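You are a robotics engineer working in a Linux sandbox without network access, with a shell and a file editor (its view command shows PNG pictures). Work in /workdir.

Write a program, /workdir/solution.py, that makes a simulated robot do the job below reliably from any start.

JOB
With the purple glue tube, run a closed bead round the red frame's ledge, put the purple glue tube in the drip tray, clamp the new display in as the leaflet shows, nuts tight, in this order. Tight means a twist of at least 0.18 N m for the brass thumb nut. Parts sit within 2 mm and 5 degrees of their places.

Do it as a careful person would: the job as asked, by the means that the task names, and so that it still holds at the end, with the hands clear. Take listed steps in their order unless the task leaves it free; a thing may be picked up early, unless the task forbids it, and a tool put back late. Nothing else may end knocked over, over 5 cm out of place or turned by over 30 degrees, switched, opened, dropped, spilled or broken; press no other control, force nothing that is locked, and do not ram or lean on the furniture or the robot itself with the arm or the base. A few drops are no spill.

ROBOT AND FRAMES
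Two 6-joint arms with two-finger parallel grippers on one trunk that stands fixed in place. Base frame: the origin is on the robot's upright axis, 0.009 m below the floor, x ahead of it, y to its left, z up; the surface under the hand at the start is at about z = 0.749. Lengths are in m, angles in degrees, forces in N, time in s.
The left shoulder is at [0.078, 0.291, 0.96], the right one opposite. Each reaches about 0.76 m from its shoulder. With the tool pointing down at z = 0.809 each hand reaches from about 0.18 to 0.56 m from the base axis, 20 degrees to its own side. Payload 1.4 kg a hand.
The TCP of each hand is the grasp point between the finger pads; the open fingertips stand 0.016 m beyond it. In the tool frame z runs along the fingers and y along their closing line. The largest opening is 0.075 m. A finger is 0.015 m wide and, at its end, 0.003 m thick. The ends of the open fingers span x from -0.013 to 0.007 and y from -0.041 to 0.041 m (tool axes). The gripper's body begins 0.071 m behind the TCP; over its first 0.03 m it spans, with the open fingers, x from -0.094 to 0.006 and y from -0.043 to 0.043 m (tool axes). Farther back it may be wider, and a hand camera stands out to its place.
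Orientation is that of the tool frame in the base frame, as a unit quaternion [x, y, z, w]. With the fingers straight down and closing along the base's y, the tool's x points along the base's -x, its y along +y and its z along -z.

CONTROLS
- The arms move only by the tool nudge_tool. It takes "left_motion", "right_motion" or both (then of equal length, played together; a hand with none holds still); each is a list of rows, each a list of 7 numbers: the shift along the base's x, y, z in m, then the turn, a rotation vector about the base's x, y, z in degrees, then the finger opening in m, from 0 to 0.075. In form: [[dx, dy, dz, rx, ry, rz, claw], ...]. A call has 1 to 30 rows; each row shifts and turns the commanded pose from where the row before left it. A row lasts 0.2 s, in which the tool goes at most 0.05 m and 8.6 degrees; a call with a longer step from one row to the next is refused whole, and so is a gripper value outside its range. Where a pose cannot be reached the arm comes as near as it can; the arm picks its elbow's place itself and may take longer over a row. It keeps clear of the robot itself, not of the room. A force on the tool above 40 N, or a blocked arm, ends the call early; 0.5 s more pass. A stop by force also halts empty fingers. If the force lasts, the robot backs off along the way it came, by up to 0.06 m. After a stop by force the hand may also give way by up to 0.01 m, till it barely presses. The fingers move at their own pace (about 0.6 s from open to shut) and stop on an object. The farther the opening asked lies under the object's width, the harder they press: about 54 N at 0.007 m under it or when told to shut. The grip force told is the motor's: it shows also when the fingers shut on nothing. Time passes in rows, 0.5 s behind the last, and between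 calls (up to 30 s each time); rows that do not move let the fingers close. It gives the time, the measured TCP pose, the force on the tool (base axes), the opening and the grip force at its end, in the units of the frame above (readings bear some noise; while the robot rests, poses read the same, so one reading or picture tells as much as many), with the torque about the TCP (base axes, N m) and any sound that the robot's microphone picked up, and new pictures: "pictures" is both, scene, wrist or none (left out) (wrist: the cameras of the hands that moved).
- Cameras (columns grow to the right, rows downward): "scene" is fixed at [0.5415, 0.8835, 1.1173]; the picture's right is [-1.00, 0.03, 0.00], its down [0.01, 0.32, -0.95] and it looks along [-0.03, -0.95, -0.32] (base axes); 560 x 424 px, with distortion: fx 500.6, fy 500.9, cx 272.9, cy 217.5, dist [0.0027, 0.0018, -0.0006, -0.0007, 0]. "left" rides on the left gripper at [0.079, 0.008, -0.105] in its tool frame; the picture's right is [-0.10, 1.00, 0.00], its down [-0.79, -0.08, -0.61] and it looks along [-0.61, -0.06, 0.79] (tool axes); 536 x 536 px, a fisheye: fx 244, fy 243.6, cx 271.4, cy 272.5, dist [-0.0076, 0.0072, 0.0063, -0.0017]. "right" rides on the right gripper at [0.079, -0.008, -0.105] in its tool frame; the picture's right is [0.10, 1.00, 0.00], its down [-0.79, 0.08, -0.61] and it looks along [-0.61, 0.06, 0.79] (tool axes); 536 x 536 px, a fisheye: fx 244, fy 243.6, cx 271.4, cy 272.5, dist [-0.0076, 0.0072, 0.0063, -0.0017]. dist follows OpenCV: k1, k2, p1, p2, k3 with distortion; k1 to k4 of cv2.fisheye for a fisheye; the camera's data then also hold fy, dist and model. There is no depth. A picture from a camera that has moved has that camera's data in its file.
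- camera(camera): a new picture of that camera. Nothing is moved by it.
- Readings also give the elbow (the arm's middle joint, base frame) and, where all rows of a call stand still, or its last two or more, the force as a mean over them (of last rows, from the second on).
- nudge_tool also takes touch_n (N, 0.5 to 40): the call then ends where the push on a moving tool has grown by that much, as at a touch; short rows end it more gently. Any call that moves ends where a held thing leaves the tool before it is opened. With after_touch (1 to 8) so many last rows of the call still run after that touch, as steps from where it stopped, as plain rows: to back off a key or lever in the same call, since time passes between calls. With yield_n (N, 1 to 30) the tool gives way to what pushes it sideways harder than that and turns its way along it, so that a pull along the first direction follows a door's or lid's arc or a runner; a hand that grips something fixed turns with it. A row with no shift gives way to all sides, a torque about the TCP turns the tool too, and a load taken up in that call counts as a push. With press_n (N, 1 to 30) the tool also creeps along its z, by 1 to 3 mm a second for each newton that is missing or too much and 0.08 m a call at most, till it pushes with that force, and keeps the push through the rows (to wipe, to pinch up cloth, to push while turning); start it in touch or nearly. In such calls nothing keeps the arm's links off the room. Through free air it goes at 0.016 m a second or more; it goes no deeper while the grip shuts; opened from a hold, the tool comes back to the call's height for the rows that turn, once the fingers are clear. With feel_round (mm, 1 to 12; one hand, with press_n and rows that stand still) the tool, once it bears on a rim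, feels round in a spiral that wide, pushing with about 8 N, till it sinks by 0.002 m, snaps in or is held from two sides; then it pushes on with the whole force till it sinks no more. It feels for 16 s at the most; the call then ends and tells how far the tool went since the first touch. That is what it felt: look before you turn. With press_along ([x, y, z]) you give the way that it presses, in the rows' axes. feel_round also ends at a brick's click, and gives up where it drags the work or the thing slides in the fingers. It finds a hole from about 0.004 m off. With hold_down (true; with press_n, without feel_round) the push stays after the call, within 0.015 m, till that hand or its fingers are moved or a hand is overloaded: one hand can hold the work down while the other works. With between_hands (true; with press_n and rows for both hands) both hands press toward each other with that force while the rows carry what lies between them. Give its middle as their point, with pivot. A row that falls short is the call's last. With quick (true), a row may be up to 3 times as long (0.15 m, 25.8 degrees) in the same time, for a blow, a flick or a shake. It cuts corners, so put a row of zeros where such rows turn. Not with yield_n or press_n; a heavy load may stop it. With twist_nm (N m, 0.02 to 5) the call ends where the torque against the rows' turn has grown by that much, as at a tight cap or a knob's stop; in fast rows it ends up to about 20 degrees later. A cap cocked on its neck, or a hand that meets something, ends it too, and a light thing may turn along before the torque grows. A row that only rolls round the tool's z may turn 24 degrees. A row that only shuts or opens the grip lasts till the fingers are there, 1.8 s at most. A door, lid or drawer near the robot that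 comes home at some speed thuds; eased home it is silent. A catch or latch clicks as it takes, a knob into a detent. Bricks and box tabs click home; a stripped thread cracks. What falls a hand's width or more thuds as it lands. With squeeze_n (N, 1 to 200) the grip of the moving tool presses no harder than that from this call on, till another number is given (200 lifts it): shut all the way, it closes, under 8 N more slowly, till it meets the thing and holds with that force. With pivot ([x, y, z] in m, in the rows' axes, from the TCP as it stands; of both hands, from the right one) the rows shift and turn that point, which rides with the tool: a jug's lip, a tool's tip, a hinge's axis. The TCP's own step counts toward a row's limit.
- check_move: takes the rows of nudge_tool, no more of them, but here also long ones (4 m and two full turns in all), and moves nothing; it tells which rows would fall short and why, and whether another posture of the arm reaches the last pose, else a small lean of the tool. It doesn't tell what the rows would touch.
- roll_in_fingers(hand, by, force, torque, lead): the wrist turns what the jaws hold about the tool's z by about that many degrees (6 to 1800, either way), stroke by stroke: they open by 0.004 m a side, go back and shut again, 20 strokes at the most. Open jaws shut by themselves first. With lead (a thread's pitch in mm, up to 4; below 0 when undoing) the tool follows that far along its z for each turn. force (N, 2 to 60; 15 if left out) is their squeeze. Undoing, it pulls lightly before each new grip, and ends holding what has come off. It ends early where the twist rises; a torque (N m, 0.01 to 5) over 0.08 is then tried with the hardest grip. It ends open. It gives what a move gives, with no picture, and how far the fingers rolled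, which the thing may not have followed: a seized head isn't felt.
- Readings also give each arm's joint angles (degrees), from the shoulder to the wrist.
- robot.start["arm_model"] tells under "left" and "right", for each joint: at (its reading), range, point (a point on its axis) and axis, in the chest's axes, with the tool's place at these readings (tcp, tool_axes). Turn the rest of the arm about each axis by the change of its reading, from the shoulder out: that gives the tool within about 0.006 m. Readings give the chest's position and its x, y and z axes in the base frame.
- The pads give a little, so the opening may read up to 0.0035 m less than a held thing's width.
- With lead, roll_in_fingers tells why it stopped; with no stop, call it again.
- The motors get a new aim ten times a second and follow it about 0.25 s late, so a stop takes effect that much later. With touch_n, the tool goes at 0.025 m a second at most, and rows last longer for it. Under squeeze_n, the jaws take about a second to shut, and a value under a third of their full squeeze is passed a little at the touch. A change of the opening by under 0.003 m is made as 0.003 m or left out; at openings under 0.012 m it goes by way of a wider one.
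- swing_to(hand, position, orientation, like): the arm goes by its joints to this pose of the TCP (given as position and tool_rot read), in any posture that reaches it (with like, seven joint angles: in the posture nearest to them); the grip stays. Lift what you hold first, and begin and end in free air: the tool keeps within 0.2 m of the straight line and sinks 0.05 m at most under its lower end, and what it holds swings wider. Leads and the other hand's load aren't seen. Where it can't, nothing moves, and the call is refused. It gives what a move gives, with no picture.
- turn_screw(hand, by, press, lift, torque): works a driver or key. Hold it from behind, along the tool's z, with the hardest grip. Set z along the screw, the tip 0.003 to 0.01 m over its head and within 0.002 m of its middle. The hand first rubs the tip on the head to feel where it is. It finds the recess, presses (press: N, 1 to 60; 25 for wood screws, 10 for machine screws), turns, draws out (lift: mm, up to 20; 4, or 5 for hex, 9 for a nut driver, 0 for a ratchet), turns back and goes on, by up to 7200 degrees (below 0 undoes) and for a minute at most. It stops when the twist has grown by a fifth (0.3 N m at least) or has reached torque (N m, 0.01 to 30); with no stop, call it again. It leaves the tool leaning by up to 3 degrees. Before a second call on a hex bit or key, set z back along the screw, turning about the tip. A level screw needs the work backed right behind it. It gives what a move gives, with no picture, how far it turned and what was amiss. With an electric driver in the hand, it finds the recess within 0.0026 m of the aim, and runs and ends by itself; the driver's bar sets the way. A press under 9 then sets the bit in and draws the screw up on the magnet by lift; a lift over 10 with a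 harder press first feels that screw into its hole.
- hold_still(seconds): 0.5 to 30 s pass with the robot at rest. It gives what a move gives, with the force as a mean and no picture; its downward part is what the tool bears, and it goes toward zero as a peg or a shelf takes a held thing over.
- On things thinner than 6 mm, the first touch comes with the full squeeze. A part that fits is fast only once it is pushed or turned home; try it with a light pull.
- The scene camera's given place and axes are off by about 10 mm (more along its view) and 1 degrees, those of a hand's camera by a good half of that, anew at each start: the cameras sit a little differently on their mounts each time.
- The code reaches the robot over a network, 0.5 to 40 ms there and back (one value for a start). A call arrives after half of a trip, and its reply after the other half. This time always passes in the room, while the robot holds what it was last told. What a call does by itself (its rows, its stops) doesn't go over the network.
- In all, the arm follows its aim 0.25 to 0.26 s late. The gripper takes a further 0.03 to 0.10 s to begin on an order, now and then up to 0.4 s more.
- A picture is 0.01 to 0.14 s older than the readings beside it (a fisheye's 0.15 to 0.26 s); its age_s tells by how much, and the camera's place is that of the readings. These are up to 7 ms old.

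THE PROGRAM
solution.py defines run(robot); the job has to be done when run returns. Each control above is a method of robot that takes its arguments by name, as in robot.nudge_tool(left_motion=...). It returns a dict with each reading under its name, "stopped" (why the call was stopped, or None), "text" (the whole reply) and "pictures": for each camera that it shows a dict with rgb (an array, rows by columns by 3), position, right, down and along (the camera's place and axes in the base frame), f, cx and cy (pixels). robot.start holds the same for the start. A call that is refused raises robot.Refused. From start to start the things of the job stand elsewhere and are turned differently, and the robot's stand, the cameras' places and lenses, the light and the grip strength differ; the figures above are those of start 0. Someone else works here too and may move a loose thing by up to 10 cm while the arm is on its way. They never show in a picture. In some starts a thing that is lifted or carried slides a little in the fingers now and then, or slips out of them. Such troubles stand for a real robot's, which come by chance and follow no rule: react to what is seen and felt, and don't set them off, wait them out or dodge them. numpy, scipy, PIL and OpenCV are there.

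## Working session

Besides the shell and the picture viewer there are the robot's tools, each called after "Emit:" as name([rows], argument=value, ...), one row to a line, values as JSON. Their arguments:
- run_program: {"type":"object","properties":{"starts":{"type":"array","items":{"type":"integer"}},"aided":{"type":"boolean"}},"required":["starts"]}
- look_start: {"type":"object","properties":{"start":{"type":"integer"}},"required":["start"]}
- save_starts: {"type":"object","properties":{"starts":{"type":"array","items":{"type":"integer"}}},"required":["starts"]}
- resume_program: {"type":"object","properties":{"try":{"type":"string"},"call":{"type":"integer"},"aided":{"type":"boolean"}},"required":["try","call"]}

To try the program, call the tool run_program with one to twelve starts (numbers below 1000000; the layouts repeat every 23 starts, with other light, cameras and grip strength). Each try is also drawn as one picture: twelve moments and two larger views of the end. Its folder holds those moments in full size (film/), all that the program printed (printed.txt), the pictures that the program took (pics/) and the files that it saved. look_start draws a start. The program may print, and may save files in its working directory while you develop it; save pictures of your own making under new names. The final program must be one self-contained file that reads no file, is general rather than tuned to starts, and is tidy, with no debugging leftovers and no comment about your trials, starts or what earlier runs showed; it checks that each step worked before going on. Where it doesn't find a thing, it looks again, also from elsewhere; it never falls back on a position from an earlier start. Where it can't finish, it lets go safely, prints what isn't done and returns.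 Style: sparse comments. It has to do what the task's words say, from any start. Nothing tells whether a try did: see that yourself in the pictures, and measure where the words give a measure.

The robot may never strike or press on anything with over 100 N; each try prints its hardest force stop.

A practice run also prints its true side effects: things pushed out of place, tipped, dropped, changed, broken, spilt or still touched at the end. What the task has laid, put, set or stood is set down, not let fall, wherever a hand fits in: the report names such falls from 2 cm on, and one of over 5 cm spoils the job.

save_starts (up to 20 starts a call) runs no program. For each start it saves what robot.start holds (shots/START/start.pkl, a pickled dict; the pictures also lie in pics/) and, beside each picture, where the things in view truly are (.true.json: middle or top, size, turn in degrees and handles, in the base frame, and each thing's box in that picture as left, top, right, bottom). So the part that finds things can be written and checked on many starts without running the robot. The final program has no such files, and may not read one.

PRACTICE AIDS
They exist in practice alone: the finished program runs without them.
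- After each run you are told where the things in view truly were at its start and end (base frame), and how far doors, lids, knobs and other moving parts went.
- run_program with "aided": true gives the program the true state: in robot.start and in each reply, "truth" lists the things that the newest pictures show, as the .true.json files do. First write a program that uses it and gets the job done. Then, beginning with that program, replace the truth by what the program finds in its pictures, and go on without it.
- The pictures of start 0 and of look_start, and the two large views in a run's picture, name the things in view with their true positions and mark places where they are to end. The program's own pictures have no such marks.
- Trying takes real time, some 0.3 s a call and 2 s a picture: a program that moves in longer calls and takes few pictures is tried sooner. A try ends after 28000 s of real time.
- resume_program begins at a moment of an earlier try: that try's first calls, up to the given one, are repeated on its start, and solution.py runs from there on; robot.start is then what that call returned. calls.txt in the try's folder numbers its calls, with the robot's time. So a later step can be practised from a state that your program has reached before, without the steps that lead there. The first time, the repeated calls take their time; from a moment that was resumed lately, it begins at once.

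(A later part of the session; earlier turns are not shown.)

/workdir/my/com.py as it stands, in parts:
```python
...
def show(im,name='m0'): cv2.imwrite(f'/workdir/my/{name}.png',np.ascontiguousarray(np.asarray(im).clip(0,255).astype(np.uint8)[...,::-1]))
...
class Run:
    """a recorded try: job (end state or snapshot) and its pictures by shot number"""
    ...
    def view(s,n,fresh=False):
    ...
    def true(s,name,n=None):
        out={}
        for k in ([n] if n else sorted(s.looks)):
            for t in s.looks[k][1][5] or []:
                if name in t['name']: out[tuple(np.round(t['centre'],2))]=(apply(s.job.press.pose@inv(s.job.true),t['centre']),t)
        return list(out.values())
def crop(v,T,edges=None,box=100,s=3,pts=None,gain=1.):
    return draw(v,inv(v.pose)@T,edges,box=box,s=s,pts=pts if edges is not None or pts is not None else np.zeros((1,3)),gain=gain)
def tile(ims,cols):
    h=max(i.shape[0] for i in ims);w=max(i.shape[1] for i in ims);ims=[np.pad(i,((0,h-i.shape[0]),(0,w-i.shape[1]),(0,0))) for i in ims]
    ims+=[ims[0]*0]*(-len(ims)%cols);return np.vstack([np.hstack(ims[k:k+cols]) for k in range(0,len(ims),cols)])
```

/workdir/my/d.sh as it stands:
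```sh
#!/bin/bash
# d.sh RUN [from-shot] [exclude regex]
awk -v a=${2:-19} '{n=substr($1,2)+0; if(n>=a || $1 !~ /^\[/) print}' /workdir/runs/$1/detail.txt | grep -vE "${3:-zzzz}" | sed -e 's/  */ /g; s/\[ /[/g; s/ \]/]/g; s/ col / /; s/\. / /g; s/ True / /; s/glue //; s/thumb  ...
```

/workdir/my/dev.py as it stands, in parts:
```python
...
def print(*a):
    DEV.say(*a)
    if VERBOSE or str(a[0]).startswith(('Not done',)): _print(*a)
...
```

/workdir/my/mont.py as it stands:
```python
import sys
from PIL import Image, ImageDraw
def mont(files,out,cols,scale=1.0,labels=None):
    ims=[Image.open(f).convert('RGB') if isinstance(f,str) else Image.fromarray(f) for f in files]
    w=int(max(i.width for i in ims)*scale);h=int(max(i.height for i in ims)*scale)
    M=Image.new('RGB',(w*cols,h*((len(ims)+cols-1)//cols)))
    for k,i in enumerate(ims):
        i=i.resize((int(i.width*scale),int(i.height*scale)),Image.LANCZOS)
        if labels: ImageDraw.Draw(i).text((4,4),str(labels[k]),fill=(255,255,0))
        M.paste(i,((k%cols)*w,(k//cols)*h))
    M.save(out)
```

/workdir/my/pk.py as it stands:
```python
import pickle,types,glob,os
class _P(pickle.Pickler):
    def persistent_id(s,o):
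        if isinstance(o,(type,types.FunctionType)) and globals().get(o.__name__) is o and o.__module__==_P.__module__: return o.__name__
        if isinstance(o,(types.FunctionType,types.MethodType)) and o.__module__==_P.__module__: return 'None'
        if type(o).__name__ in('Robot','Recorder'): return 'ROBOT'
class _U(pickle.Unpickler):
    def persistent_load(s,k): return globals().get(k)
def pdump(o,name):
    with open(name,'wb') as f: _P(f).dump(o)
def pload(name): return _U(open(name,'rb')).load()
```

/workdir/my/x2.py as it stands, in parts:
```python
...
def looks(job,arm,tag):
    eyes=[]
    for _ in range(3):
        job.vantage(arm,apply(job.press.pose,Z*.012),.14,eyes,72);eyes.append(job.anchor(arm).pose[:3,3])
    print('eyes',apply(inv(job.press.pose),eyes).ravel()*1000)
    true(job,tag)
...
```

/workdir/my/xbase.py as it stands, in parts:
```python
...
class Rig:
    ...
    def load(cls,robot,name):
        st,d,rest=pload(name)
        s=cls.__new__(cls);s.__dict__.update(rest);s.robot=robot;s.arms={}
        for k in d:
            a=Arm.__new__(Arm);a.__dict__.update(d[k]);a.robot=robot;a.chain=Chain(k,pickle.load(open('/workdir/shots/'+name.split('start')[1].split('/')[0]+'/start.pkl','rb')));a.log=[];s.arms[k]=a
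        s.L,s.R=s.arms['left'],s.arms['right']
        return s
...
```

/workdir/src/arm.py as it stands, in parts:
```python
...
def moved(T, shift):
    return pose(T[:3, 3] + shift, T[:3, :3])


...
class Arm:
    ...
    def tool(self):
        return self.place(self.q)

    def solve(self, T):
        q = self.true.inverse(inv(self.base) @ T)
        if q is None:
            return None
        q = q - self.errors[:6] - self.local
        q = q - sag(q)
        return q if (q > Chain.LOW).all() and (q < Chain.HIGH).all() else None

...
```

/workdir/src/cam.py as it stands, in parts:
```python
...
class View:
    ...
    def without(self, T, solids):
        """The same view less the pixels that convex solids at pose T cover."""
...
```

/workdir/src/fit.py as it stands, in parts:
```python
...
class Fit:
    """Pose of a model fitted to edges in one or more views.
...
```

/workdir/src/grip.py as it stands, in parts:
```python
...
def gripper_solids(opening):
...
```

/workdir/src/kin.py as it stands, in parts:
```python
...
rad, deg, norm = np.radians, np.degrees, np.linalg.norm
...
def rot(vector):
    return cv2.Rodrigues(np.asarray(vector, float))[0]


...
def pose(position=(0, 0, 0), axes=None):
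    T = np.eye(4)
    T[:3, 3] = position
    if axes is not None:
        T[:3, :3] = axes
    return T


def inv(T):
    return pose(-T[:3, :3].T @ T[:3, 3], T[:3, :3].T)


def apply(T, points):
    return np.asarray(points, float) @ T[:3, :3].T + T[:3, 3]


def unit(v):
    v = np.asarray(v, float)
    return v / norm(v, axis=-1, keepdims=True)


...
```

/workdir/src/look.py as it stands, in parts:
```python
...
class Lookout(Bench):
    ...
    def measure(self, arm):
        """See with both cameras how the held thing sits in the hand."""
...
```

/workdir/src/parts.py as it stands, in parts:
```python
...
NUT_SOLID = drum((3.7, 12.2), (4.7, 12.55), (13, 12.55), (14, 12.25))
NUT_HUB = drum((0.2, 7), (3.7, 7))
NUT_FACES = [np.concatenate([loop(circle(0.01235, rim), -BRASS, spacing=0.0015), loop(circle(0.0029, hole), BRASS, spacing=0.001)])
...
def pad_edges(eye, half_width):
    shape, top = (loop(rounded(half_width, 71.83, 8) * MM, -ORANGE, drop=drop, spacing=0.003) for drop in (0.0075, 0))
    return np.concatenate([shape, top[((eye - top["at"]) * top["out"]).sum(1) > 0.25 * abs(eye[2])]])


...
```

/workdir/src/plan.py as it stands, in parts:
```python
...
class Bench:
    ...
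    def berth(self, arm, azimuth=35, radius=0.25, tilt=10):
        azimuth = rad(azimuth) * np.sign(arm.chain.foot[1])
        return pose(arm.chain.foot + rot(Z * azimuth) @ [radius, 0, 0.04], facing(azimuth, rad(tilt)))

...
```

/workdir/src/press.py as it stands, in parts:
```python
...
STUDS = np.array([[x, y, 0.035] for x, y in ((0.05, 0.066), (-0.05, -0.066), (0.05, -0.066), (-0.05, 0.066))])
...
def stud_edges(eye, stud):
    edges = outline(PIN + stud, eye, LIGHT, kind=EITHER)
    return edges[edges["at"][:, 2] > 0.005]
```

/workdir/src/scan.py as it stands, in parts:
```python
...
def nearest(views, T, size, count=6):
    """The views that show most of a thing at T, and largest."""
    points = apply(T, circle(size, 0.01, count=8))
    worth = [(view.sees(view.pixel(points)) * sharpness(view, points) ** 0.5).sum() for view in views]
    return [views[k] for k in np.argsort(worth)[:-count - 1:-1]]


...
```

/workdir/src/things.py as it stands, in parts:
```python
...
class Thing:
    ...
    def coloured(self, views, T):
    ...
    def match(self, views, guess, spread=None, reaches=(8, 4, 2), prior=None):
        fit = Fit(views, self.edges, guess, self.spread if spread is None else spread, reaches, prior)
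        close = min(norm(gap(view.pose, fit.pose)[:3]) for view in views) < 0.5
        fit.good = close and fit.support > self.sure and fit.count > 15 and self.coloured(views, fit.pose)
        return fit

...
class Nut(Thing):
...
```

Emit:
run_program(starts=[0,8,17,18,19,12,13,14], aided=true)

```text
start 0: the program ran to its end; ended at 3002 s after 2003 calls; force stops 0; side effects: none; picture: runs/042_start0/film.png
truly, at the start (base frame, m): purple glue tube middle [0.619, 0.012, 0.838], turned 13.0 degrees; red frame middle [0.506, 0.077, 0.764], turned 174.0 degrees; drip top [0.692, 0.205, 0.753], turned -94.0 degrees; new display middle [0.476, 0.345, 0.762], turned 170.0 degrees; rubber press pad middle [0.58, 0.328, 0.766], turned -100.0 degrees; clear press plate middle [0.507, -0.112, 0.779], turned 179.0 degrees; brass thumb nut middle [0.481, 0.203, 0.759], turned -50.0 degrees; brass thumb nut middle [0.707, 0.045, 0.756], turned -76.0 degrees; brass thumb nut middle [0.333, -0.117, 0.756], turned 22.0 degrees; brass thumb nut middle [0.5, -0.32, 0.756], turned -46.0 degrees; clamp rest middle [0.497, -0.158, 0.755], turned -96.0 degrees; display rest middle [0.525, 0.337, 0.755], turned -100.0 degrees; glue stand middle [0.619, 0.012, 0.78], turned -77.0 degrees; teal mister middle [0.489, -0.388, 0.803], turned -96.0 degrees
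truly, at the end (base frame, m): purple glue tube middle [0.69, 0.211, 0.764], turned -6.0 degrees; red frame middle [0.506, 0.077, 0.764], turned 174.0 degrees; drip top [0.692, 0.206, 0.753], turned -93.0 degrees; new display middle [0.507, 0.076, 0.767], turned 174.0 degrees; rubber press pad middle [0.506, 0.076, 0.772], turned 84.0 degrees; clear press plate middle [0.507, 0.077, 0.793], turned -96.0 degrees; brass thumb nut middle [0.562, 0.138, 0.791], turned -160.0 degrees; brass thumb nut middle [0.463, 0.148, 0.791], turned -35.0 degrees; brass thumb nut middle [0.449, 0.017, 0.791], turned 10.0 degrees; brass thumb nut middle [0.549, 0.007, 0.791], turned 54.0 degrees; cleaning caddy middle [0.361, -0.456, 0.766], turned -96.0 degrees; yellow lens brush middle [0.471, -0.467, 0.801], turned -96.0 degrees; teal mister middle [0.492, -0.389, 0.803], turned -98.0 degrees; orange squeegee middle [0.473, -0.543, 0.78], turned -76.0 degrees; display rest middle [0.526, 0.337, 0.755], turned -100.0 degrees; red dust blower middle [0.581, -0.468, 0.808], turned -96.0 degrees
0:89.7 1:209.3 2:242.8 3:426.2 4:512.7 5:620.4 6:736.9 7:967.6 8:1046.5 9:1218.0 10:1407.8 11:1632.6 12:1920.2 13:2094.5 14:2998.1 pics 261 cpu 147

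start 8: the program ran to its end; ended at 421 s after 297 calls; force stops 0; side effects: none; picture: runs/042_start8/film.png
truly, at the start (base frame, m): purple glue tube middle [0.709, 0.163, 0.825], turned -28.0 degrees; red frame middle [0.528, 0.149, 0.751], turned -177.0 degrees; drip top [0.698, 0.374, 0.739], turned -83.0 degrees; new display middle [0.449, 0.401, 0.749], turned 175.0 degrees; rubber press pad middle [0.553, 0.391, 0.752], turned -95.0 degrees; clear press plate middle [0.685, -0.05, 0.761], turned -176.0 degrees; brass thumb nut middle [0.384, 0.22, 0.742], turned -153.0 degrees; brass thumb nut middle [0.54, -0.134, 0.748], turned -44.0 degrees; brass thumb nut middle [0.453, 0.055, 0.742], turned -116.0 degrees; brass thumb nut middle [0.524, -0.243, 0.742], turned 36.0 degrees; cleaning caddy middle [0.466, -0.4, 0.752], turned -87.0 degrees; display rest middle [0.499, 0.396, 0.742], turned -95.0 degrees; yellow lens brush middle [0.576, -0.394, 0.788], turned -87.0 degrees; teal mister middle [0.582, -0.313, 0.79], turned -87.0 degrees; orange squeegee middle [0.59, -0.468, 0.766], turned -67.0 degrees; red dust blower middle [0.685, -0.378, 0.794], turned -87.0 degrees
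truly, at the end (base frame, m): purple glue tube middle [0.691, 0.387, 0.751], turned 6.0 degrees; red frame middle [0.528, 0.149, 0.751], turned -177.0 degrees; drip top [0.696, 0.374, 0.739], turned -83.0 degrees; new display middle [0.529, 0.149, 0.753], turned -177.0 degrees; rubber press pad middle [0.553, 0.391, 0.752], turned -95.0 degrees; clear press plate middle [0.685, -0.05, 0.761], turned -176.0 degrees; brass thumb nut middle [0.384, 0.22, 0.742], turned -153.0 degrees; brass thumb nut middle [0.54, -0.134, 0.748], turned -44.0 degrees; brass thumb nut middle [0.453, 0.055, 0.742], turned -116.0 degrees; brass thumb nut middle [0.524, -0.243, 0.742], turned 36.0 degrees; clamp rest middle [0.532, -0.078, 0.742], turned -86.0 degrees; cleaning caddy middle [0.466, -0.4, 0.752], turned -87.0 degrees; yellow lens brush middle [0.576, -0.394, 0.788], turned -87.0 degrees; orange squeegee middle [0.59, -0.468, 0.766], turned -67.0 degrees; teal mister middle [0.582, -0.313, 0.79], turned -87.0 degrees; glue stand middle [0.708, 0.163, 0.767], turned -118.0 degrees
Not done: the rubber pad onto the display
0:85.3 1:213.3 2:251.2 3:355.4 4:421.1 pics 70 cpu 27

start 17: the program ran to its end; ended at 2546 s after 1637 calls; force stops 0; side effects: none; picture: runs/042_start17/film.png
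truly, at the start (base frame, m): purple glue tube middle [0.671, -0.072, 0.829], turned -5.0 degrees; red frame middle [0.487, -0.005, 0.755], turned -177.0 degrees; drip top [0.643, 0.126, 0.744], turned 82.0 degrees; new display middle [0.386, 0.244, 0.753], turned 176.0 degrees; rubber press pad middle [0.491, 0.236, 0.757], turned -94.0 degrees; clear press plate middle [0.465, -0.221, 0.769], turned -91.0 degrees; brass thumb nut middle [0.407, 0.017, 0.749], turned -108.0 degrees; brass thumb nut middle [0.397, -0.372, 0.747], turned 88.0 degrees; brass thumb nut middle [0.399, 0.075, 0.747], turned 113.0 degrees; brass thumb nut middle [0.387, -0.092, 0.747], turned -61.0 degrees; display rest middle [0.436, 0.24, 0.746], turned -94.0 degrees; clamp rest middle [0.581, -0.258, 0.746], turned -89.0 degrees; drip tray middle [0.643, 0.126, 0.749], turned 82.0 degrees; glue stand middle [0.671, -0.072, 0.771], turned -95.0 degrees
truly, at the end (base frame, m): purple glue tube middle [0.638, 0.133, 0.755], turned -15.0 degrees; red frame middle [0.486, -0.005, 0.755], turned -177.0 degrees; drip top [0.643, 0.126, 0.744], turned 82.0 degrees; new display middle [0.486, -0.004, 0.757], turned -177.0 degrees; rubber press pad middle [0.485, -0.005, 0.763], turned -87.0 degrees; clear press plate middle [0.486, -0.004, 0.784], turned -87.0 degrees; brass thumb nut middle [0.534, 0.064, 0.782], turned -157.0 degrees; brass thumb nut middle [0.54, -0.068, 0.782], turned -177.0 degrees; brass thumb nut middle [0.434, 0.059, 0.782], turned -27.0 degrees; brass thumb nut middle [0.44, -0.073, 0.782], turned 157.0 degrees; cleaning caddy middle [0.421, -0.553, 0.757], turned -87.0 degrees; teal mister middle [0.537, -0.468, 0.794], turned -87.0 degrees; yellow lens brush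 middle [0.531, -0.548, 0.792], turned -87.0 degrees; display rest middle [0.436, 0.24, 0.746], turned -94.0 degrees; blue port board middle [0.521, 0.526, 0.755], turned -87.0 degrees; orange squeegee middle [0.544, -0.623, 0.771], turned -67.0 degrees
0:89.1 1:237.1 2:271.8 3:375.5 4:448.1 5:556.0 6:646.1 7:833.1 8:916.2 9:1092.6 10:1222.3 11:1463.4 12:1577.9 13:1762.4 14:2541.3 pics 195 cpu 99

start 18: the program ran to its end; ended at 2749 s after 1752 calls; force stops 0; side effects: none; picture: runs/042_start18/film.png
truly, at the start (base frame, m): purple glue tube middle [0.626, -0.12, 0.838], turned -45.0 degrees; red frame middle [0.48, -0.039, 0.765], turned 174.0 degrees; drip top [0.668, 0.141, 0.753], turned -93.0 degrees; new display middle [0.423, 0.176, 0.763], turned 177.0 degrees; rubber press pad middle [0.528, 0.17, 0.766], turned -93.0 degrees; clear press plate middle [0.586, -0.299, 0.777], turned 155.0 degrees; brass thumb nut middle [0.404, -0.026, 0.759], turned -98.0 degrees; brass thumb nut middle [0.393, -0.405, 0.756], turned -114.0 degrees; brass thumb nut middle [0.443, -0.184, 0.762], turned 100.0 degrees; brass thumb nut middle [0.351, -0.052, 0.756], turned -55.0 degrees; display rest middle [0.473, 0.173, 0.756], turned -93.0 degrees; cleaning caddy middle [0.334, -0.571, 0.766], turned -96.0 degrees; yellow lens brush middle [0.443, -0.583, 0.802], turned -96.0 degrees; teal mister middle [0.461, -0.504, 0.804], turned -96.0 degrees; orange squeegee middle [0.445, -0.659, 0.78], turned -76.0 degrees; blue swab tube middle [0.562, -0.5, 0.79], turned -96.0 degrees
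truly, at the end (base frame, m): purple glue tube middle [0.668, 0.143, 0.764], turned 0.0 degrees; red frame middle [0.48, -0.039, 0.765], turned 174.0 degrees; drip top [0.668, 0.141, 0.753], turned -93.0 degrees; new display middle [0.479, -0.039, 0.767], turned 174.0 degrees; rubber press pad middle [0.479, -0.04, 0.772], turned -96.0 degrees; clear press plate middle [0.479, -0.039, 0.794], turned -96.0 degrees; brass thumb nut middle [0.537, 0.021, 0.791], turned -142.0 degrees; brass thumb nut middle [0.523, -0.11, 0.791], turned -67.0 degrees; brass thumb nut middle [0.424, -0.099, 0.792], turned -129.0 degrees; brass thumb nut middle [0.437, 0.032, 0.792], turned -60.0 degrees; cleaning caddy middle [0.334, -0.571, 0.766], turned -96.0 degrees; teal mister middle [0.461, -0.504, 0.804], turned -96.0 degrees; yellow lens brush middle [0.443, -0.583, 0.802], turned -96.0 degrees; orange squeegee middle [0.445, -0.659, 0.78], turned -76.0 degrees; clamp rest middle [0.47, -0.274, 0.756], turned -96.0 degrees; red dust blower middle [0.553, -0.585, 0.808], turned -96.0 degrees
0:91.1 1:228.5 2:265.1 3:342.3 4:459.9 5:666.1 6:765.7 7:1002.1 8:1152.0 9:1323.3 10:1410.3 11:1609.2 12:1720.4 13:1896.6 14:2742.5 pics 206 cpu 108

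start 19: the program ran to its end; ended at 941 s after 707 calls; force stops 0; side effects: dp nut0 is still touched; picture: runs/042_start19/film.png
truly, at the start (base frame, m): purple glue tube middle [0.575, 0.121, 0.828], turned 40.0 degrees; red frame middle [0.433, 0.156, 0.754], turned -173.0 degrees; drip top [0.606, 0.334, 0.743], turned -79.0 degrees; new display middle [0.316, 0.361, 0.752], turned -165.0 degrees; rubber press pad middle [0.418, 0.389, 0.756], turned -75.0 degrees; clear press plate middle [0.586, -0.134, 0.766], turned 152.0 degrees; brass thumb nut middle [0.36, 0.076, 0.746], turned 43.0 degrees; brass thumb nut middle [0.353, -0.215, 0.746], turned -69.0 degrees; brass thumb nut middle [0.456, -0.21, 0.746], turned -115.0 degrees; brass thumb nut middle [0.674, 0.051, 0.746], turned -118.0 degrees; cleaning caddy middle [0.407, -0.395, 0.756], turned -83.0 degrees; display rest middle [0.365, 0.374, 0.745], turned -75.0 degrees; yellow lens brush middle [0.516, -0.383, 0.791], turned -83.0 degrees; teal mister middle [0.517, -0.302, 0.793], turned -83.0 degrees; orange squeegee middle [0.535, -0.456, 0.77], turned -63.0 degrees; glue stand middle [0.575, 0.121, 0.77], turned -50.0 degrees
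truly, at the end (base frame, m): purple glue tube middle [0.601, 0.329, 0.754], turned 22.0 degrees; red frame middle [0.433, 0.157, 0.754], turned -173.0 degrees; drip top [0.606, 0.334, 0.743], turned -79.0 degrees; new display middle [0.432, 0.156, 0.757], turned -173.0 degrees; rubber press pad middle [0.433, 0.156, 0.762], turned -83.0 degrees; clear press plate middle [0.433, 0.157, 0.783], turned -83.0 degrees; brass thumb nut middle [0.47, 0.231, 0.808], turned 53.0 degrees; brass thumb nut middle [0.353, -0.215, 0.746], turned -69.0 degrees; brass thumb nut middle [0.456, -0.21, 0.746], turned -115.0 degrees; brass thumb nut middle [0.674, 0.051, 0.746], turned -118.0 degrees; glue stand middle [0.575, 0.121, 0.77], turned -50.0 degrees; drip tray middle [0.606, 0.334, 0.748], turned -79.0 degrees; display rest middle [0.365, 0.374, 0.745], turned -75.0 degrees; clamp rest middle [0.475, -0.075, 0.745], turned -83.0 degrees; leaflet middle [0.787, 0.3, 0.871], turned -85.0 degrees; teal mister middle [0.517, -0.302, 0.793], turned -83.0 degrees
Not done: thumb nut 1 onto its stud
0:86.6 1:215.8 2:249.7 3:329.6 4:416.9 5:540.0 6:940.5 pics 136 cpu 76

start 12: the program ran to its end; ended at 1295 s after 1003 calls; force stops 0; side effects: dp nut0 is still touched; picture: runs/042_start12/film.png
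truly, at the start (base frame, m): purple glue tube middle [0.706, 0.037, 0.822], turned 16.0 degrees; red frame middle [0.508, 0.063, 0.748], turned 173.0 degrees; drip top [0.694, 0.295, 0.737], turned 87.0 degrees; new display middle [0.451, 0.308, 0.746], turned 170.0 degrees; rubber press pad middle [0.555, 0.291, 0.75], turned -100.0 degrees; clear press plate middle [0.647, -0.187, 0.759], turned 144.0 degrees; brass thumb nut middle [0.421, 0.055, 0.74], turned 1.0 degrees; brass thumb nut middle [0.341, -0.039, 0.74], turned 144.0 degrees; brass thumb nut middle [0.404, -0.231, 0.746], turned -87.0 degrees; brass thumb nut middle [0.521, -0.308, 0.74], turned 93.0 degrees; clamp rest middle [0.501, -0.167, 0.739], turned -100.0 degrees; display rest middle [0.5, 0.3, 0.739], turned -100.0 degrees; teal mister middle [0.485, -0.402, 0.787], turned -97.0 degrees
truly, at the end (base frame, m): purple glue tube middle [0.685, 0.293, 0.748], turned 11.0 degrees; red frame middle [0.509, 0.063, 0.748], turned 173.0 degrees; drip top [0.694, 0.295, 0.737], turned 87.0 degrees; new display middle [0.509, 0.063, 0.75], turned 173.0 degrees; rubber press pad middle [0.508, 0.063, 0.756], turned 84.0 degrees; clear press plate middle [0.508, 0.063, 0.777], turned -97.0 degrees; brass thumb nut middle [0.569, 0.123, 0.804], turned 25.0 degrees; brass thumb nut middle [0.341, -0.039, 0.74], turned 144.0 degrees; brass thumb nut middle [0.404, -0.231, 0.746], turned -87.0 degrees; brass thumb nut middle [0.521, -0.308, 0.74], turned 93.0 degrees; glue stand middle [0.706, 0.037, 0.764], turned -74.0 degrees; display rest middle [0.5, 0.3, 0.739], turned -100.0 degrees; drip tray middle [0.694, 0.295, 0.742], turned 87.0 degrees; clamp rest middle [0.501, -0.167, 0.739],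 turned -100.0 degrees; leaflet middle [0.884, 0.147, 0.865], turned -96.0 degrees; teal mister middle [0.485, -0.402, 0.787], turned -97.0 degrees
Not done: thumb nut 1 onto its stud
0:88.6 1:233.4 2:268.1 3:432.4 4:510.0 5:1033.5 6:1294.6 pics 188 cpu 98

start 13: the program ran to its end; ended at 1277 s after 847 calls; force stops 0; side effects: none; picture: runs/042_start13/film.png
truly, at the start (base frame, m): purple glue tube middle [0.616, -0.031, 0.831], turned 4.0 degrees; red frame middle [0.448, 0.056, 0.757], turned 175.0 degrees; drip top [0.617, 0.151, 0.746], turned -78.0 degrees; new display middle [0.359, 0.303, 0.755], turned 174.0 degrees; rubber press pad middle [0.463, 0.292, 0.759], turned -96.0 degrees; clear press plate middle [0.574, -0.184, 0.772], turned -12.0 degrees; brass thumb nut middle [0.341, -0.321, 0.749], turned -32.0 degrees; brass thumb nut middle [0.316, 0.084, 0.749], turned -88.0 degrees; brass thumb nut middle [0.297, -0.178, 0.749], turned -141.0 degrees; brass thumb nut middle [0.451, -0.092, 0.755], turned -110.0 degrees; display rest middle [0.409, 0.298, 0.748], turned -96.0 degrees; clamp rest middle [0.492, -0.168, 0.748], turned -95.0 degrees; teal mister middle [0.434, -0.41, 0.796], turned -95.0 degrees; glue stand middle [0.616, -0.031, 0.773], turned -86.0 degrees; drip tray middle [0.617, 0.151, 0.751], turned -78.0 degrees; blue swab tube middle [0.535, -0.405, 0.783], turned -95.0 degrees
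truly, at the end (base frame, m): purple glue tube middle [0.615, 0.156, 0.757], turned 0.0 degrees; red frame middle [0.447, 0.056, 0.757], turned 175.0 degrees; drip top [0.617, 0.151, 0.746], turned -78.0 degrees; new display middle [0.448, 0.056, 0.759], turned 175.0 degrees; rubber press pad middle [0.448, 0.056, 0.765], turned 85.0 degrees; clear press plate middle [0.449, 0.056, 0.786], turned 84.0 degrees; brass thumb nut middle [0.341, -0.321, 0.749], turned -32.0 degrees; brass thumb nut middle [0.504, 0.117, 0.785], turned -177.0 degrees; brass thumb nut middle [0.491, -0.015, 0.79], turned -55.0 degrees; brass thumb nut middle [0.392, -0.005, 0.785], turned 14.0 degrees; glue stand middle [0.616, -0.031, 0.773], turned -86.0 degrees; clamp rest middle [0.492, -0.168, 0.748], turned -95.0 degrees; drip tray middle [0.617, 0.151, 0.751], turned -78.0 degrees; display rest middle [0.408, 0.298, 0.748], turned -96.0 degrees; leaflet middle [0.812, 0.111, 0.874], turned -95.0 degrees; teal mister middle [0.434, -0.41, 0.796], turned -95.0 degrees
Not done: thumb nut 3 down to the plate
0:84.3 1:218.9 2:250.3 3:339.4 4:427.5 5:551.6 6:664.5 7:836.3 8:918.2 9:1091.0 10:1243.9 11:1276.7 pics 154 cpu 76

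start 14: the program ran to its end; ended at 2591 s after 1735 calls; force stops 0; side effects: none; picture: runs/042_start14/film.png
truly, at the start (base frame, m): purple glue tube middle [0.525, -0.152, 0.834], turned -45.0 degrees; red frame middle [0.427, -0.11, 0.76], turned 173.0 degrees; drip top [0.596, 0.018, 0.749], turned -97.0 degrees; new display middle [0.371, 0.141, 0.758], turned 162.0 degrees; rubber press pad middle [0.471, 0.109, 0.762], turned -108.0 degrees; clear press plate middle [0.531, -0.372, 0.771], turned 100.0 degrees; brass thumb nut middle [0.418, -0.514, 0.752], turned 50.0 degrees; brass thumb nut middle [0.334, -0.207, 0.752], turned 5.0 degrees; brass thumb nut middle [0.293, -0.021, 0.752], turned 101.0 degrees; brass thumb nut middle [0.357, -0.034, 0.752], turned -142.0 degrees; clamp rest middle [0.392, -0.355, 0.751], turned -94.0 degrees; display rest middle [0.419, 0.126, 0.751], turned -108.0 degrees; glue stand middle [0.525, -0.152, 0.776], turned -136.0 degrees; drip tray middle [0.596, 0.018, 0.754], turned -97.0 degrees; teal mister middle [0.403, -0.576, 0.799], turned -97.0 degrees; blue swab tube middle [0.504, -0.572, 0.786], turned -97.0 degrees
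truly, at the end (base frame, m): purple glue tube middle [0.597, 0.013, 0.76], turned 5.0 degrees; red frame middle [0.427, -0.11, 0.76], turned 173.0 degrees; drip top [0.596, 0.018, 0.749], turned -97.0 degrees; new display middle [0.428, -0.11, 0.763], turned 174.0 degrees; rubber press pad middle [0.428, -0.109, 0.768], turned -97.0 degrees; clear press plate middle [0.427, -0.11, 0.789], turned -97.0 degrees; brass thumb nut middle [0.385, -0.039, 0.787], turned -46.0 degrees; brass thumb nut middle [0.37, -0.17, 0.787], turned 60.0 degrees; brass thumb nut middle [0.469, -0.182, 0.787], turned 19.0 degrees; brass thumb nut middle [0.485, -0.051, 0.787], turned -117.0 degrees; teal mister middle [0.403, -0.576, 0.799], turned -97.0 degrees; clamp rest middle [0.392, -0.355, 0.751], turned -94.0 degrees; yellow lens brush middle [0.383, -0.654, 0.797], turned -97.0 degrees; cleaning caddy middle [0.274, -0.641, 0.762], turned -97.0 degrees; blue swab tube middle [0.504, -0.572, 0.786], turned -97.0 degrees; red dust blower middle [0.494, -0.657, 0.804], turned -97.0 degrees
0:95.4 1:214.3 2:250.6 3:336.8 4:450.4 5:874.5 6:988.6 7:1174.0 8:1251.9 9:1421.5 10:1488.8 11:1667.7 12:1764.8 13:1947.5 14:2585.0 pics 224 cpu 118
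```

```bash
cd /workdir; for k in 0 8 17 18 19 12 13 14; do echo "-- $k"; grep -E "Setback|>>" runs/042_start$k/detail.txt | sed 's/Setback: the//; s/thumb //; s/press plate/plate/' | tr '\n' ' ' | cut -c1-900; echo; done; my/d.sh 042_start8 56 | tail -22 | cut -c1-140
```

```text
-- 0
[115]  fingers missed the nut. [117]  fingers missed the nut. [141]  nut is not where it was. [154]  nut missed its stud. [192]    >> left hand out of reach, approached as far as the arm can: row 2 (row 2: the arm would meet the other arm; short by 0.005 m and 0.0 degrees) [192] Setback: a move of the left arm was cut short (out of reach). [204]  nut missed its stud. [204]    >> the left forearm leant on something, up to 5 N [212]  nut missed its stud. [250]  fingers missed the nut. 

-- 8
[58]  left arm does not reach there. [62]  left arm does not reach there. [66]  left arm does not reach there. [70]  left arm does not reach there. 

-- 17
[123]  nut is not where it was. [144]  fingers missed the nut. [146]  fingers missed the nut. 

-- 18
[117]  nut is not where it was. [128]  nut missed its stud. [184]  fingers missed the nut. [202]  fingers missed the nut. 

-- 19
[98]  nut missed its stud. [110]  nut missed its stud. [122]  nut missed its stud. [136]  nut missed its stud. 

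-- 12
[98]  plate caught on the studs. [120]  plate does not sit right. [158]  nut missed its stud. [168]  nut missed its stud. [178]  nut missed its stud. [188]  nut missed its stud. 

-- 13
[90]    >> right hand out of reach, approached as far as the arm can: row 20 (row 20: the arm would meet the other arm; short by 0.024 m and 3.0 degrees) [90] Setback: a move of the right arm was cut short (out of reach). [94]    >> left hand out of reach, approached as far as the arm can: row 2 (row 2: the arm would meet the other arm; short by 0.005 m and 1.0 degrees) [94] Setback: a move of the left arm was cut short (out of reach). [134]  nut missed its stud. [151]  nut does not show on its stud. [152]  nut does not show on its stud. [153]  nut does not show on its stud. [154]  nut does not show on its stud. 

-- 14
[89]  plate does not sit right. [114]  plate does not sit right. 

[58] Setback: the left arm does not reach there.
[62] Setback: the left arm does not reach there.
[66] Setback: the left arm does not reach there.
[70] Setback: the left arm does not reach there.
[70] == step 4 the pad onto the display False 421.1 cpu 27
[70] Not done: the pad onto the display
```

```bash
cd /workdir; cat > my/e.sh <<'E'
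#!/bin/bash
# e.sh RUN from to [exclude]
/workdir/my/d.sh $1 $2 "${4:-zzzz}" | awk -v b=$3 '{n=substr($1,2)+0; if(n<=b) print}' | sed -E 's/ \[[0-9]+ [0-9.]+\] ERR/ ERR/' | cut -c1-135
E
chmod +x my/e.sh; grep -n "pad" runs/042_start8/detail.txt | head -5 | cut -c1-170; my/e.sh 042_start8 50 58;  my/e.sh 042_start19 84 98; my/e.sh 042_start12 150 158
```

```text
100:[70] == step 4 the rubber pad onto the display False 421.1 cpu 27
101:[70] Not done: the rubber pad onto the display
[50] anchor left 370 0.82 [4 0.3 -5.7]
[51] anchor left 363 0.87 [-2 0.6 1.3]
[51] frame 211 0.85 [-0.3 0.2 -0.1]
[51] refit display 247 0.73 d [-0.9 0.1 0.6 0.3 0.4 -0.7] at [-1.2 0.2 5.6 0.3 0.5 -0.8] ERR [-0.2 -0.8 0.1]
[51] rim 125 [0 0 0 129.3 235.9] [10 28 29 30 31 32 33 34 35 36 37 38 39 40 41 42 43 44 45 46 47 48 49 50 51 52 53 54 55 56 57 58 59 60
[52] anchor left 286 0.79 [-0 0.3 -1.6]
[53] anchor left 395 0.88 [3.1 0.6 -4.6]
[54] anchor left 353 0.84 [-1.7 0.4 0.7]
[54] frame 242 0.98 [0.2 0.1 0.]
[54] refit display 296 0.88 d [0.4 -0.4 -0.3 0.3 0.4 0.1] at [0.7 -0.3 4.7 0.3 0.4 0.1] ERR [-0.3 -0.2 0.2]
[54] rim 125 [21.3 47.3 64.9 164.9 261.8] [31] [17.4 35.1 176.3 -88 -8.4 161.4]
[54] == step 3 the display into the frame 355.4 cpu 26
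[58] Setback: the left arm does not reach there.
[84] refit nut 71 0.74 d [-0.1 0.5 0.7 -0.7 0.2 0.] at [-80.4 -70.9 -12.1 -0.7 0.2 -8.9] ERR [1.9 -0.3 -1.1]
[85] refit nut 81 0.84 d [-2.2 -1.5 0.8 0.1 -1.4 -0.2] at [-82.8 -72 -11.3 0 -1.4 -9.] ERR [-0.8 -1.5 -0.3]
[85] refit nut 158 0.82 d [2.8 0.1 -1.8 -2.1 -4 0.] at [-80 -72.4 -13.1 -2.4 -3.9 -9.] ERR [1.7 -1.5 -2.1]
[86] refit nut 75 0.78 d [0.3 0.3 0.3 0.2 -0.5 0.1] at [-79.7 -72.1 -12.7 0.2 -0.5 -8.9] ERR [2.5 -1.6 -1.7]
[86] gripped nut 0.0251 27.4
[86] bring cost 0.1 [-15 38 4 44 26 -83.]
[87] anchor right 633 0.79 [0 0.5 -0.1]
[88] anchor left 380 0.81 [0.4 0.9 0.2]
[88] measure2 nut 108 0.73 d [-0.4 -1.4 1.4 0.1 0 0.] at [52.9 63.3 56.7 -0.2 -0.4 44.9] ERR [-0.2 0.3 -0.3]
[89] anchor right 633 0.79 [0.1 -0.2 -0.]
[90] anchor left 337 0.72 [0 -0.2 0.1]
[90] measure4 nut 114 0.78 d [-0.3 -0.8 0.4 -0.1 0.1 -0.] at [51.6 64.2 43.2 -0.5 -0.4 45.1] ERR [0.3 -1 0.2]
[91] anchor right 604 0.77 [0 -0.1 0.]
[92] anchor left 350 0.78 [-0.3 -0 -1.2]
[92] measure6 nut 129 0.87 d [-0.9 -2.1 1 -0.3 0.4 0.] at [48.2 64 36.2 0.5 0.8 44.6] ERR [-1.2 -2.5 1.2]
[92] align [3 4.5 1 0 -0.6 0.1]
[93] anchor right 626 0.80 [0.1 -0.2 -0.]
[94] anchor left 340 0.76 [-0.1 -0 0.3]
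[94] measure8 nut 127 0.86 d [-0.3 -0.6 0.3 -0.2 0.2 0.] at [49.4 65 37.1 0.3 0 46.4] ERR [-1.3 -3.3 1.1]
[94] align [0.9 2.1 -0.2 -0.2 -0.1 -0.3]
[95] anchor right 628 0.80 [0.1 0.1 -0.1]
[96] anchor left 342 0.77 [0.4 0.2 -0.2]
[96] measure8 nut 125 0.86 d [-0.1 -0.1 0 -0.2 0.1 -0.] at [50.1 66.2 37.4 0 -0.2 47.4] ERR [-1.7 -3 1.4]
[96] align [-0.2 -0.5 -0.4 -0.1 0.1 -0.5]
[97] anchor right 621 0.79 [-0.2 -0 0.2]
[98] anchor left 347 0.78 [0.1 -0.1 0.8]
[98] measure8 nut 126 0.85 d [-0.2 -0.6 0.3 -0.2 0.1 -0.] at [51.6 65.1 37.6 -0.5 -0.5 47.8] ERR [-2.2 -3.8 1.6]
[98] nut at [1.8 -0.6 2.6]
[98] Setback: the nut missed its stud.
[98] choose nut left cost 0.2 q False
[98] bring cost 0.2 [-12 29 23 11 13 -32.]
[150] anchor left 392 0.68 [-0.4 0.1 -1.6]
[150] measure6 nut 72 0.66 d [-0.9 -0.1 0.4 0.1 0.2 0.] at [49 65.7 36 0 -0.2 30.9] ERR [-0.3 -0.8 0.]
[150] align [2.1 0.4 1.2 -0 0.1 -0.2]
[151] anchor right 578 0.74 [0.1 -0.2 -0.]
[152] anchor left 377 0.65 [0 -0.2 0.3]
[152] measure8 nut 68 0.63 d [-0.7 -0.1 0.4 0.1 0.3 0.] at [49.6 65.8 37.7 0.3 -0.1 30.3] ERR [-1.6 -1 0.7]
[152] align [0.8 0.4 -0.9 -0.2 0.1 -0.1]
[153] anchor right 593 0.76 [0.1 -0.1 -0.1]
[154] anchor left 373 0.65 [0.1 0 0.3]
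[154] measure8 nut 68 0.62 d [-0.8 -0.1 0.4 0 0.5 0.] at [49.3 66 38.3 0.3 0.2 31.2] ERR [-1.9 -0.8 1.3]
[154] align [1.3 -0.1 -1.6 -0.2 -0.2 -0.2]
[155] anchor right 587 0.76 [-0 -0 0.1]
[156] anchor left 385 0.68 [-0 0.1 0.3]
[156] measure8 nut 72 0.65 d [-0.1 0 0.1 -0 0.2 0.] at [49.9 65.9 37 0.2 0.2 31.4] ERR [-2.3 -1 1.]
[156] align [0.3 0.2 0.1 -0.1 -0.2 -0.3]
[157] anchor right 591 0.76 [-0 0.1 0.]
[158] anchor left 356 0.65 [0.2 -0.2 -0.]
[158] measure8 nut 74 0.69 d [0.9 0.1 -0.4 -0.1 0 -0.] at [57.6 64.7 36.9 -0.2 -0.9 31.2] ERR [-0.9 -0.9 0.9]
[158] nut at [7.4 -2.2 1.9]
[158] Setback: the nut missed its stud.
[158] choose nut left cost 0.1 q False
[158] bring cost 0.1 [-23 50 -13 25 16 -27.]
```

```bash
cd /workdir/my; cat > t1.py <<'E'
from com import *
ims=[]
for name,ns in (('042_start19',(89,90,95,96)),('042_start12',(147,148,155,156))):
  R=Run(name);j=R.job
  for n in ns:
    v=R.view(n);m=n+n%2;w=R.view(m);w2=R.view(m+2);T=w.tool@inv(R.looks[m+2][1][3]@inv(w.arm.mount))@w2.load
    ims.append(crop(v,T,nut_edges,box=84,s=4,gain=1.3));print(n,apply(inv(j.press.pose),v.pose[:3,3])*1000)
show(tile(ims,4))
E
python t1.py
```

```text
89 [ -62.54 -232.12  195.2 ]
90 [-16.35 -35.39 112.33]
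95 [ -62.35 -232.08  195.13]
96 [-12.65 -34.58 102.98]
147 [  29.21 -240.66  215.66]
148 [-70.21  41.38 116.12]
155 [  29.51 -240.86  215.32]
156 [-67.91  39.34 108.66]
```

View /workdir/my/m0.png

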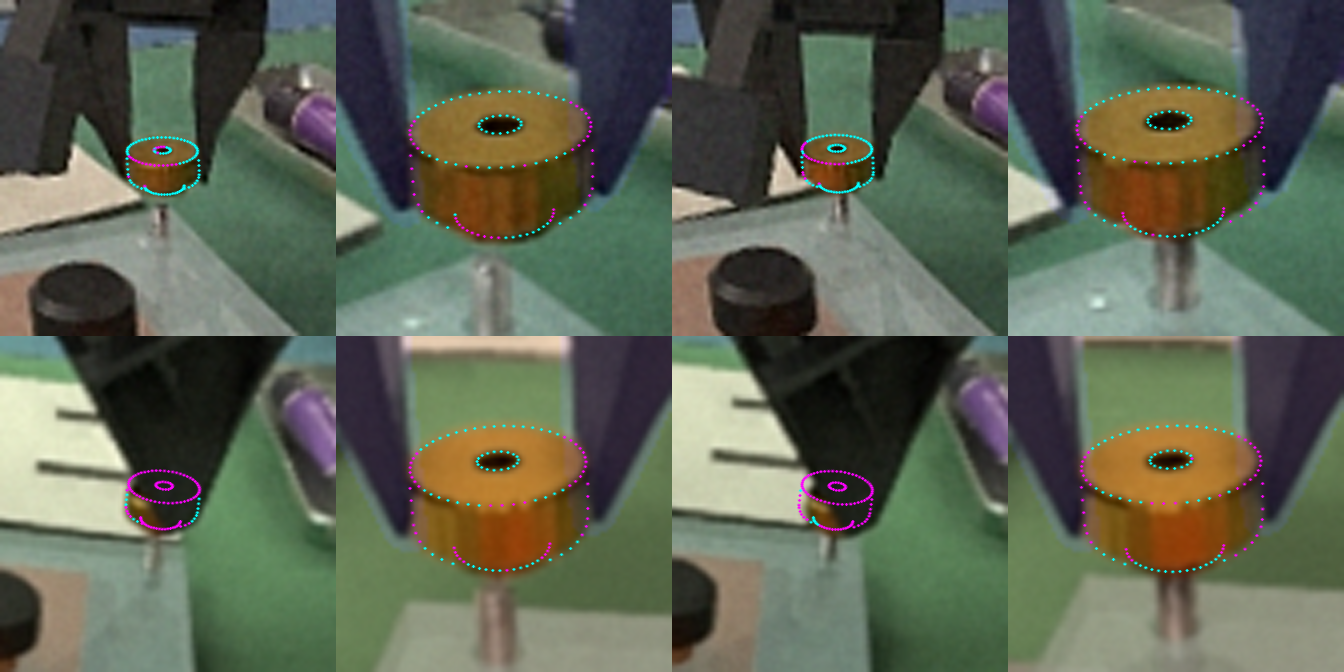

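```bash
cd /workdir/my; cat > t4.py <<'E'
from com import *
import re,glob,os
G=[]
for d in sorted(glob.glob('/workdir/runs/042*')):
    ev=[int(m[1]) for l in open(d+'/detail.txt') if (m:=re.match(r'\[(\d+)\] measure[24] thumb',l))]
    if not ev: continue
    R=Run(os.path.basename(d))
    for n in ev[:10]:
        v=R.view(n);c=min((t[0] for t in R.true('nut',n)),key=lambda p:norm(p-v.load[:3,3]))
        T=pose(c,v.load[:3,:3])@pose(-Z*.007);v.arm=None
        r=unit(v.pose[:3,3]-c);F=np.array([unit(np.cross(Z,r)),unit(np.cross(r,np.cross(Z,r))),r]).T
        f=Nut().match([v],v.load,(1,1,1,2,2,.01),(4,2));p=apply(f.pose,Z*.007);e=v.pose[:3,3]
        T=moved(f.pose,unit(p-e)*(norm(c-e)-norm(p-e)));G.append((v,T,deg(math.asin(r[2])),(norm(p-e)-norm(c-e))*1000))
pdump(G,'/tmp/nutG.pkl');G.sort(key=lambda g:g[2]);print([(round(g[2]),round(g[3],1)) for g in G][::3])
show(tile([crop(g[0],g[1],nut_edges,box=64,s=5,gain=1.3) for g in G[::len(G)//7][:8]],4))
E
python t4.py | sed 's/np.float64//g'
```

```text
[(0, (4.2)), (4, (0.9)), (26, (1.0)), (27, (-0.7)), (29, (0.8)), (35, (1.5)), (36, (1.0)), (36, (-0.5)), (37, (1.3)), (54, (-0.4)), (54, (-2.8)), (55, (0.1)), (55, (-0.5)), (56, (-0.9)), (58, (0.1))]
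```

View /workdir/my/m0.png

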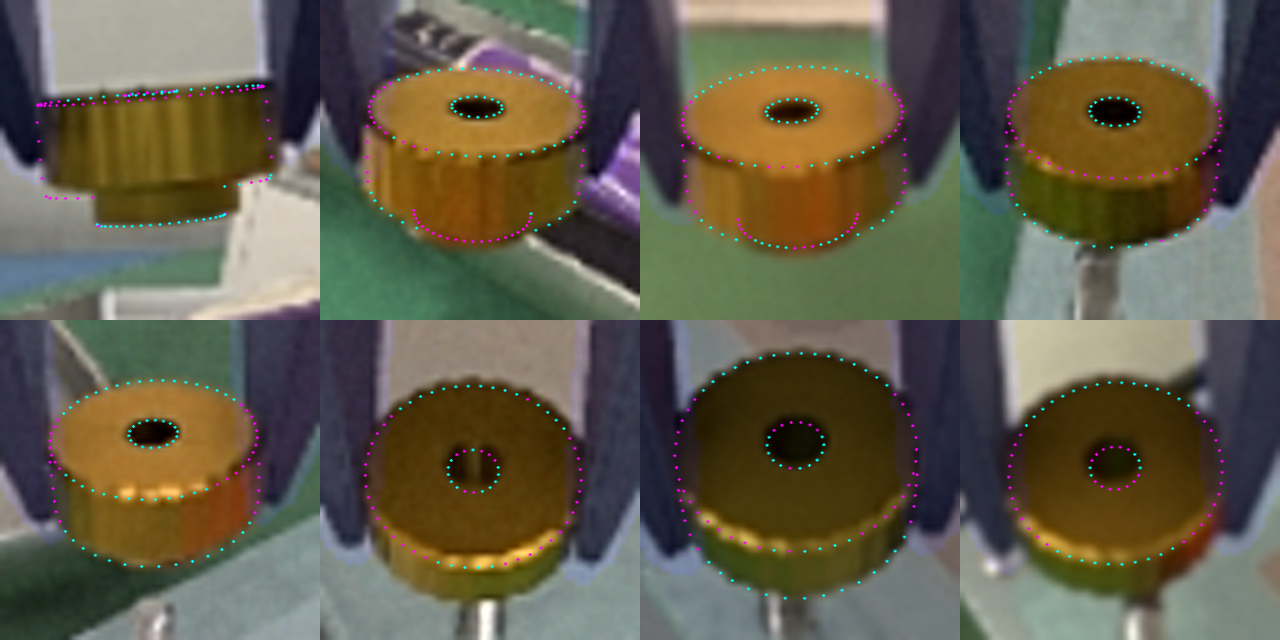

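```bash
cd /workdir/my; sed -i 's/NUT_HUB = drum((0.2, 7), (3.7, 7))/NUT_HUB = drum((0.2, 7.9), (3.7, 7.9))/' ../src/parts.py; cat > t1.py <<'E'
from com import *
import re,glob,os
np.set_printoptions(precision=1)
for d in sorted(glob.glob('/workdir/runs/042*')):
    ev=[int(m[1]) for l in open(d+'/detail.txt') if (m:=re.match(r'\[(\d+)\] measure[2] thumb',l))]
    if not ev: continue
    R=Run(os.path.basename(d));j=R.job;out=[]
    for n in ev[:5]:
        v,o=R.view(n),R.view(n-1);k=norm(apply(j.press.pose,STUDS)-v.load[:3,3],axis=1).argmin();s=apply(j.press.pose,STUDS[k]);a,b=v.pose[:3,3]-s,o.pose[:3,3]-s;sh=[]
        for w in (v,o):
            w=w.without(v.load,[NUT_SOLID]).without(v.tool,gripper_solids(v.opening))
            f=Fit([w],lambda e:(x:=stud_edges(e,STUDS[k]))[x['at'][:,2]>.025],j.press.pose,(3,3,.3,.001,.001,.001),(3,2));sh.append(f'{(f.pose[:3,3]-j.press.pose[:3,3])@unit(np.cross(Z,w.pose[:3,3]-s))*1000:.1f}({f.count})')
        out.append(f'{k}: az{deg(math.acos(unit(a[:2])@unit(b[:2]))):.0f} el{deg(math.asin(unit(b)[2])):.0f} d{norm(b)*100:.0f} '+' '.join(sh))
    print(d[-7:],' | '.join(out))
E
python t1.py
```

```text
_start0 0: az101 el30 d36 -0.1(13) -0.4(11) | 1: az52 el26 d29 -0.0(5) 0.2(10) | 2: az85 el33 d36 0.2(11) -0.8(11) | 3: az62 el33 d36 -0.2(10) -0.5(10) | 3: az61 el32 d36 -0.5(10) 0.8(8)
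start12 0: az74 el30 d36 -0.1(15) -0.5(11)
start13 0: az55 el26 d36 -0.0(4) 0.2(15) | 1: az176 el30 d36 -0.5(14) 0.6(15) | 2: az120 el32 d36 0.5(12) 0.5(9)
start14 0: az119 el28 d29 -0.3(14) -0.8(9) | 1: az147 el26 d29 -0.2(10) -0.6(11) | 2: az36 el30 d36 0.1(6) -0.1(10) | 3: az80 el26 d29 0.0(5) 0.2(13)
start17 0: az109 el33 d36 -0.6(9) 0.1(10) | 1: az50 el26 d29 -0.4(5) -0.4(12) | 2: az110 el32 d36 -0.2(8) -0.1(12) | 3: az173 el33 d36 -0.3(5) 0.1(9)
start18 0: az96 el33 d36 0.3(13) 0.6(9) | 1: az153 el29 d36 -0.5(12) 0.8(15) | 2: az93 el29 d36 -0.3(12) -0.1(11) | 3: az36 el27 d29 -0.1(3) 0.3(10)
start19 0: az12 el27 d36 0.4(9) 0.1(11)
```

```bash
cd /workdir/my; ./e.sh 042_start13 148 152; ./e.sh 042_start8 18 18 | grep -v nut; cat > t1.py <<'E'
from com import *
R=Run('042_start13');j=R.job
v=R.view(151);T=j.press.pose@pose(STUDS[2]-Z*.0055);ims=[crop(v,T,nut_edges,box=134,s=3)]
R=Run('042_start8');j=R.job;t=R.true('rubber',55)[0];T=pose(t[0]-Z*.004,rot(Z*rad(t[1]['yaw']+90))@(j.press.pose@inv(j.true))[:3,:3])
for ns in (range(1,19),range(55,59)):
  V=[R.view(n,True) for n in ns];W=nearest(V,T,.05)
  for E in (j.pad.edges,lambda e:pad_edges(Z*9,27.83)):
    f=Fit(W,E,T,j.pad.spread,(8,4,2));print(f.count,f.support,[round(float(m.found.sum()/max(1,m.visible.sum())),2) for m in f.matches],j.pad.coloured(W,f.pose))
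ims+=[crop(v,f.pose,j.pad.edges,box=200,s=2) for v in W[:2]]
show(tile(ims,3))
a=j.arms[0];print([a.solve(j.berth(a,*p)) is not None for p in j.SURVEY])
E
python t1.py
```

```text
[148] anchor right 555 0.65 [0.3 -0.1 0.]
[148] measure8 nut 60 0.81 d [-0.1 -0.1 0.1 -0.1 -0 0.] at [50.1 -66.4 30.8 -0.7 0.9 91.1] ERR [0.1 0.6 -0.2]
[148] nut at [0.1 -0.4 -4.2]
[149] anchor left 654 0.75 [0.1 0 -0.1]
[150] anchor right 565 0.70 [-0.4 -0.8 -0.7]
[150] refit nut 123 0.69 d [0 -0.3 0.6 2.2 -1.8 0.] at [50 -66.3 29.6 0.5 -3.1 90.] ERR [0.8 0.4 -0.4]
[150] check nut [-0.3 -0 0.6 0 0 0.]
[150] == step 10 nut 3 onto its stud 1243.9 cpu 74
[150] strokes right 22 20.0
[151] WEAK right 265 0.38 [0 0 0.]
[151] gauge nut 8 0.08 False d [0.3 0.5 -2.5 -0 0 -87.1] at [50.3 -65.8 27.1 -0 0 2.9] ERR [1.3 1.2 -2.9]
[151] Setback: the nut does not show on its stud.
[152] WEAK right 176 0.26 [0 0 0.]
[152] gauge nut 7 0.07 False d [0.1 0.4 -1.1 -0 0 -87.1] at [50.1 -66 28.5 -0 0 2.9] ERR [1.1 1 -1.5]
[152] Setback: the nut does not show on its stud.
[18] spot stand 480 0.60 d [0 0 0 0 0 0.] at [182.5 4.7 -11.1 -0 -0.1 3.7] 
[18] spot tube 455 0.72 d [0 0 0 0 0 0.] at [183.2 3.6 1.4 -1 0.5 150.3] ERR [0.9 -0.2 -0.1]
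[18] spot drip tray 578 0.85 d [0 0 0 0 0 0.] at [188 222.7 -17.1 -2.2 -3.3 94.7] 
[18] spot display 626 0.67 d [0 0 0 0 0 0.] at [-64.6 253.9 -2.2 2 0.3 -7.8] ERR [1.1 -2 -2.7]
[18] spot plate 1486 0.82 d [0 0 0 0 0 0.] at [145.7 -207.9 -4.5 4 3.9 90.8] ERR [0.8 -0.9 -1.4]
[18] == step 0 finding the things 85.3 cpu 14
[18] choose tube left cost 29.2 q [-8 64 -28 -6 -18 14.]
645 0.591743119266055 [1.0, 0.91, 0.69, 0.71, 0.89, 0.99] True
578 0.7696404793608522 [1.0, 1.0, 1.0, 0.99, 1.0, 1.0] True
316 0.7117117117117117 [1.0, 1.0, 0.78, 0.0] True
291 0.8738738738738738 [1.0, 1.0, 1.0, 0.0] True
[True, True, True, True, False, True]
```

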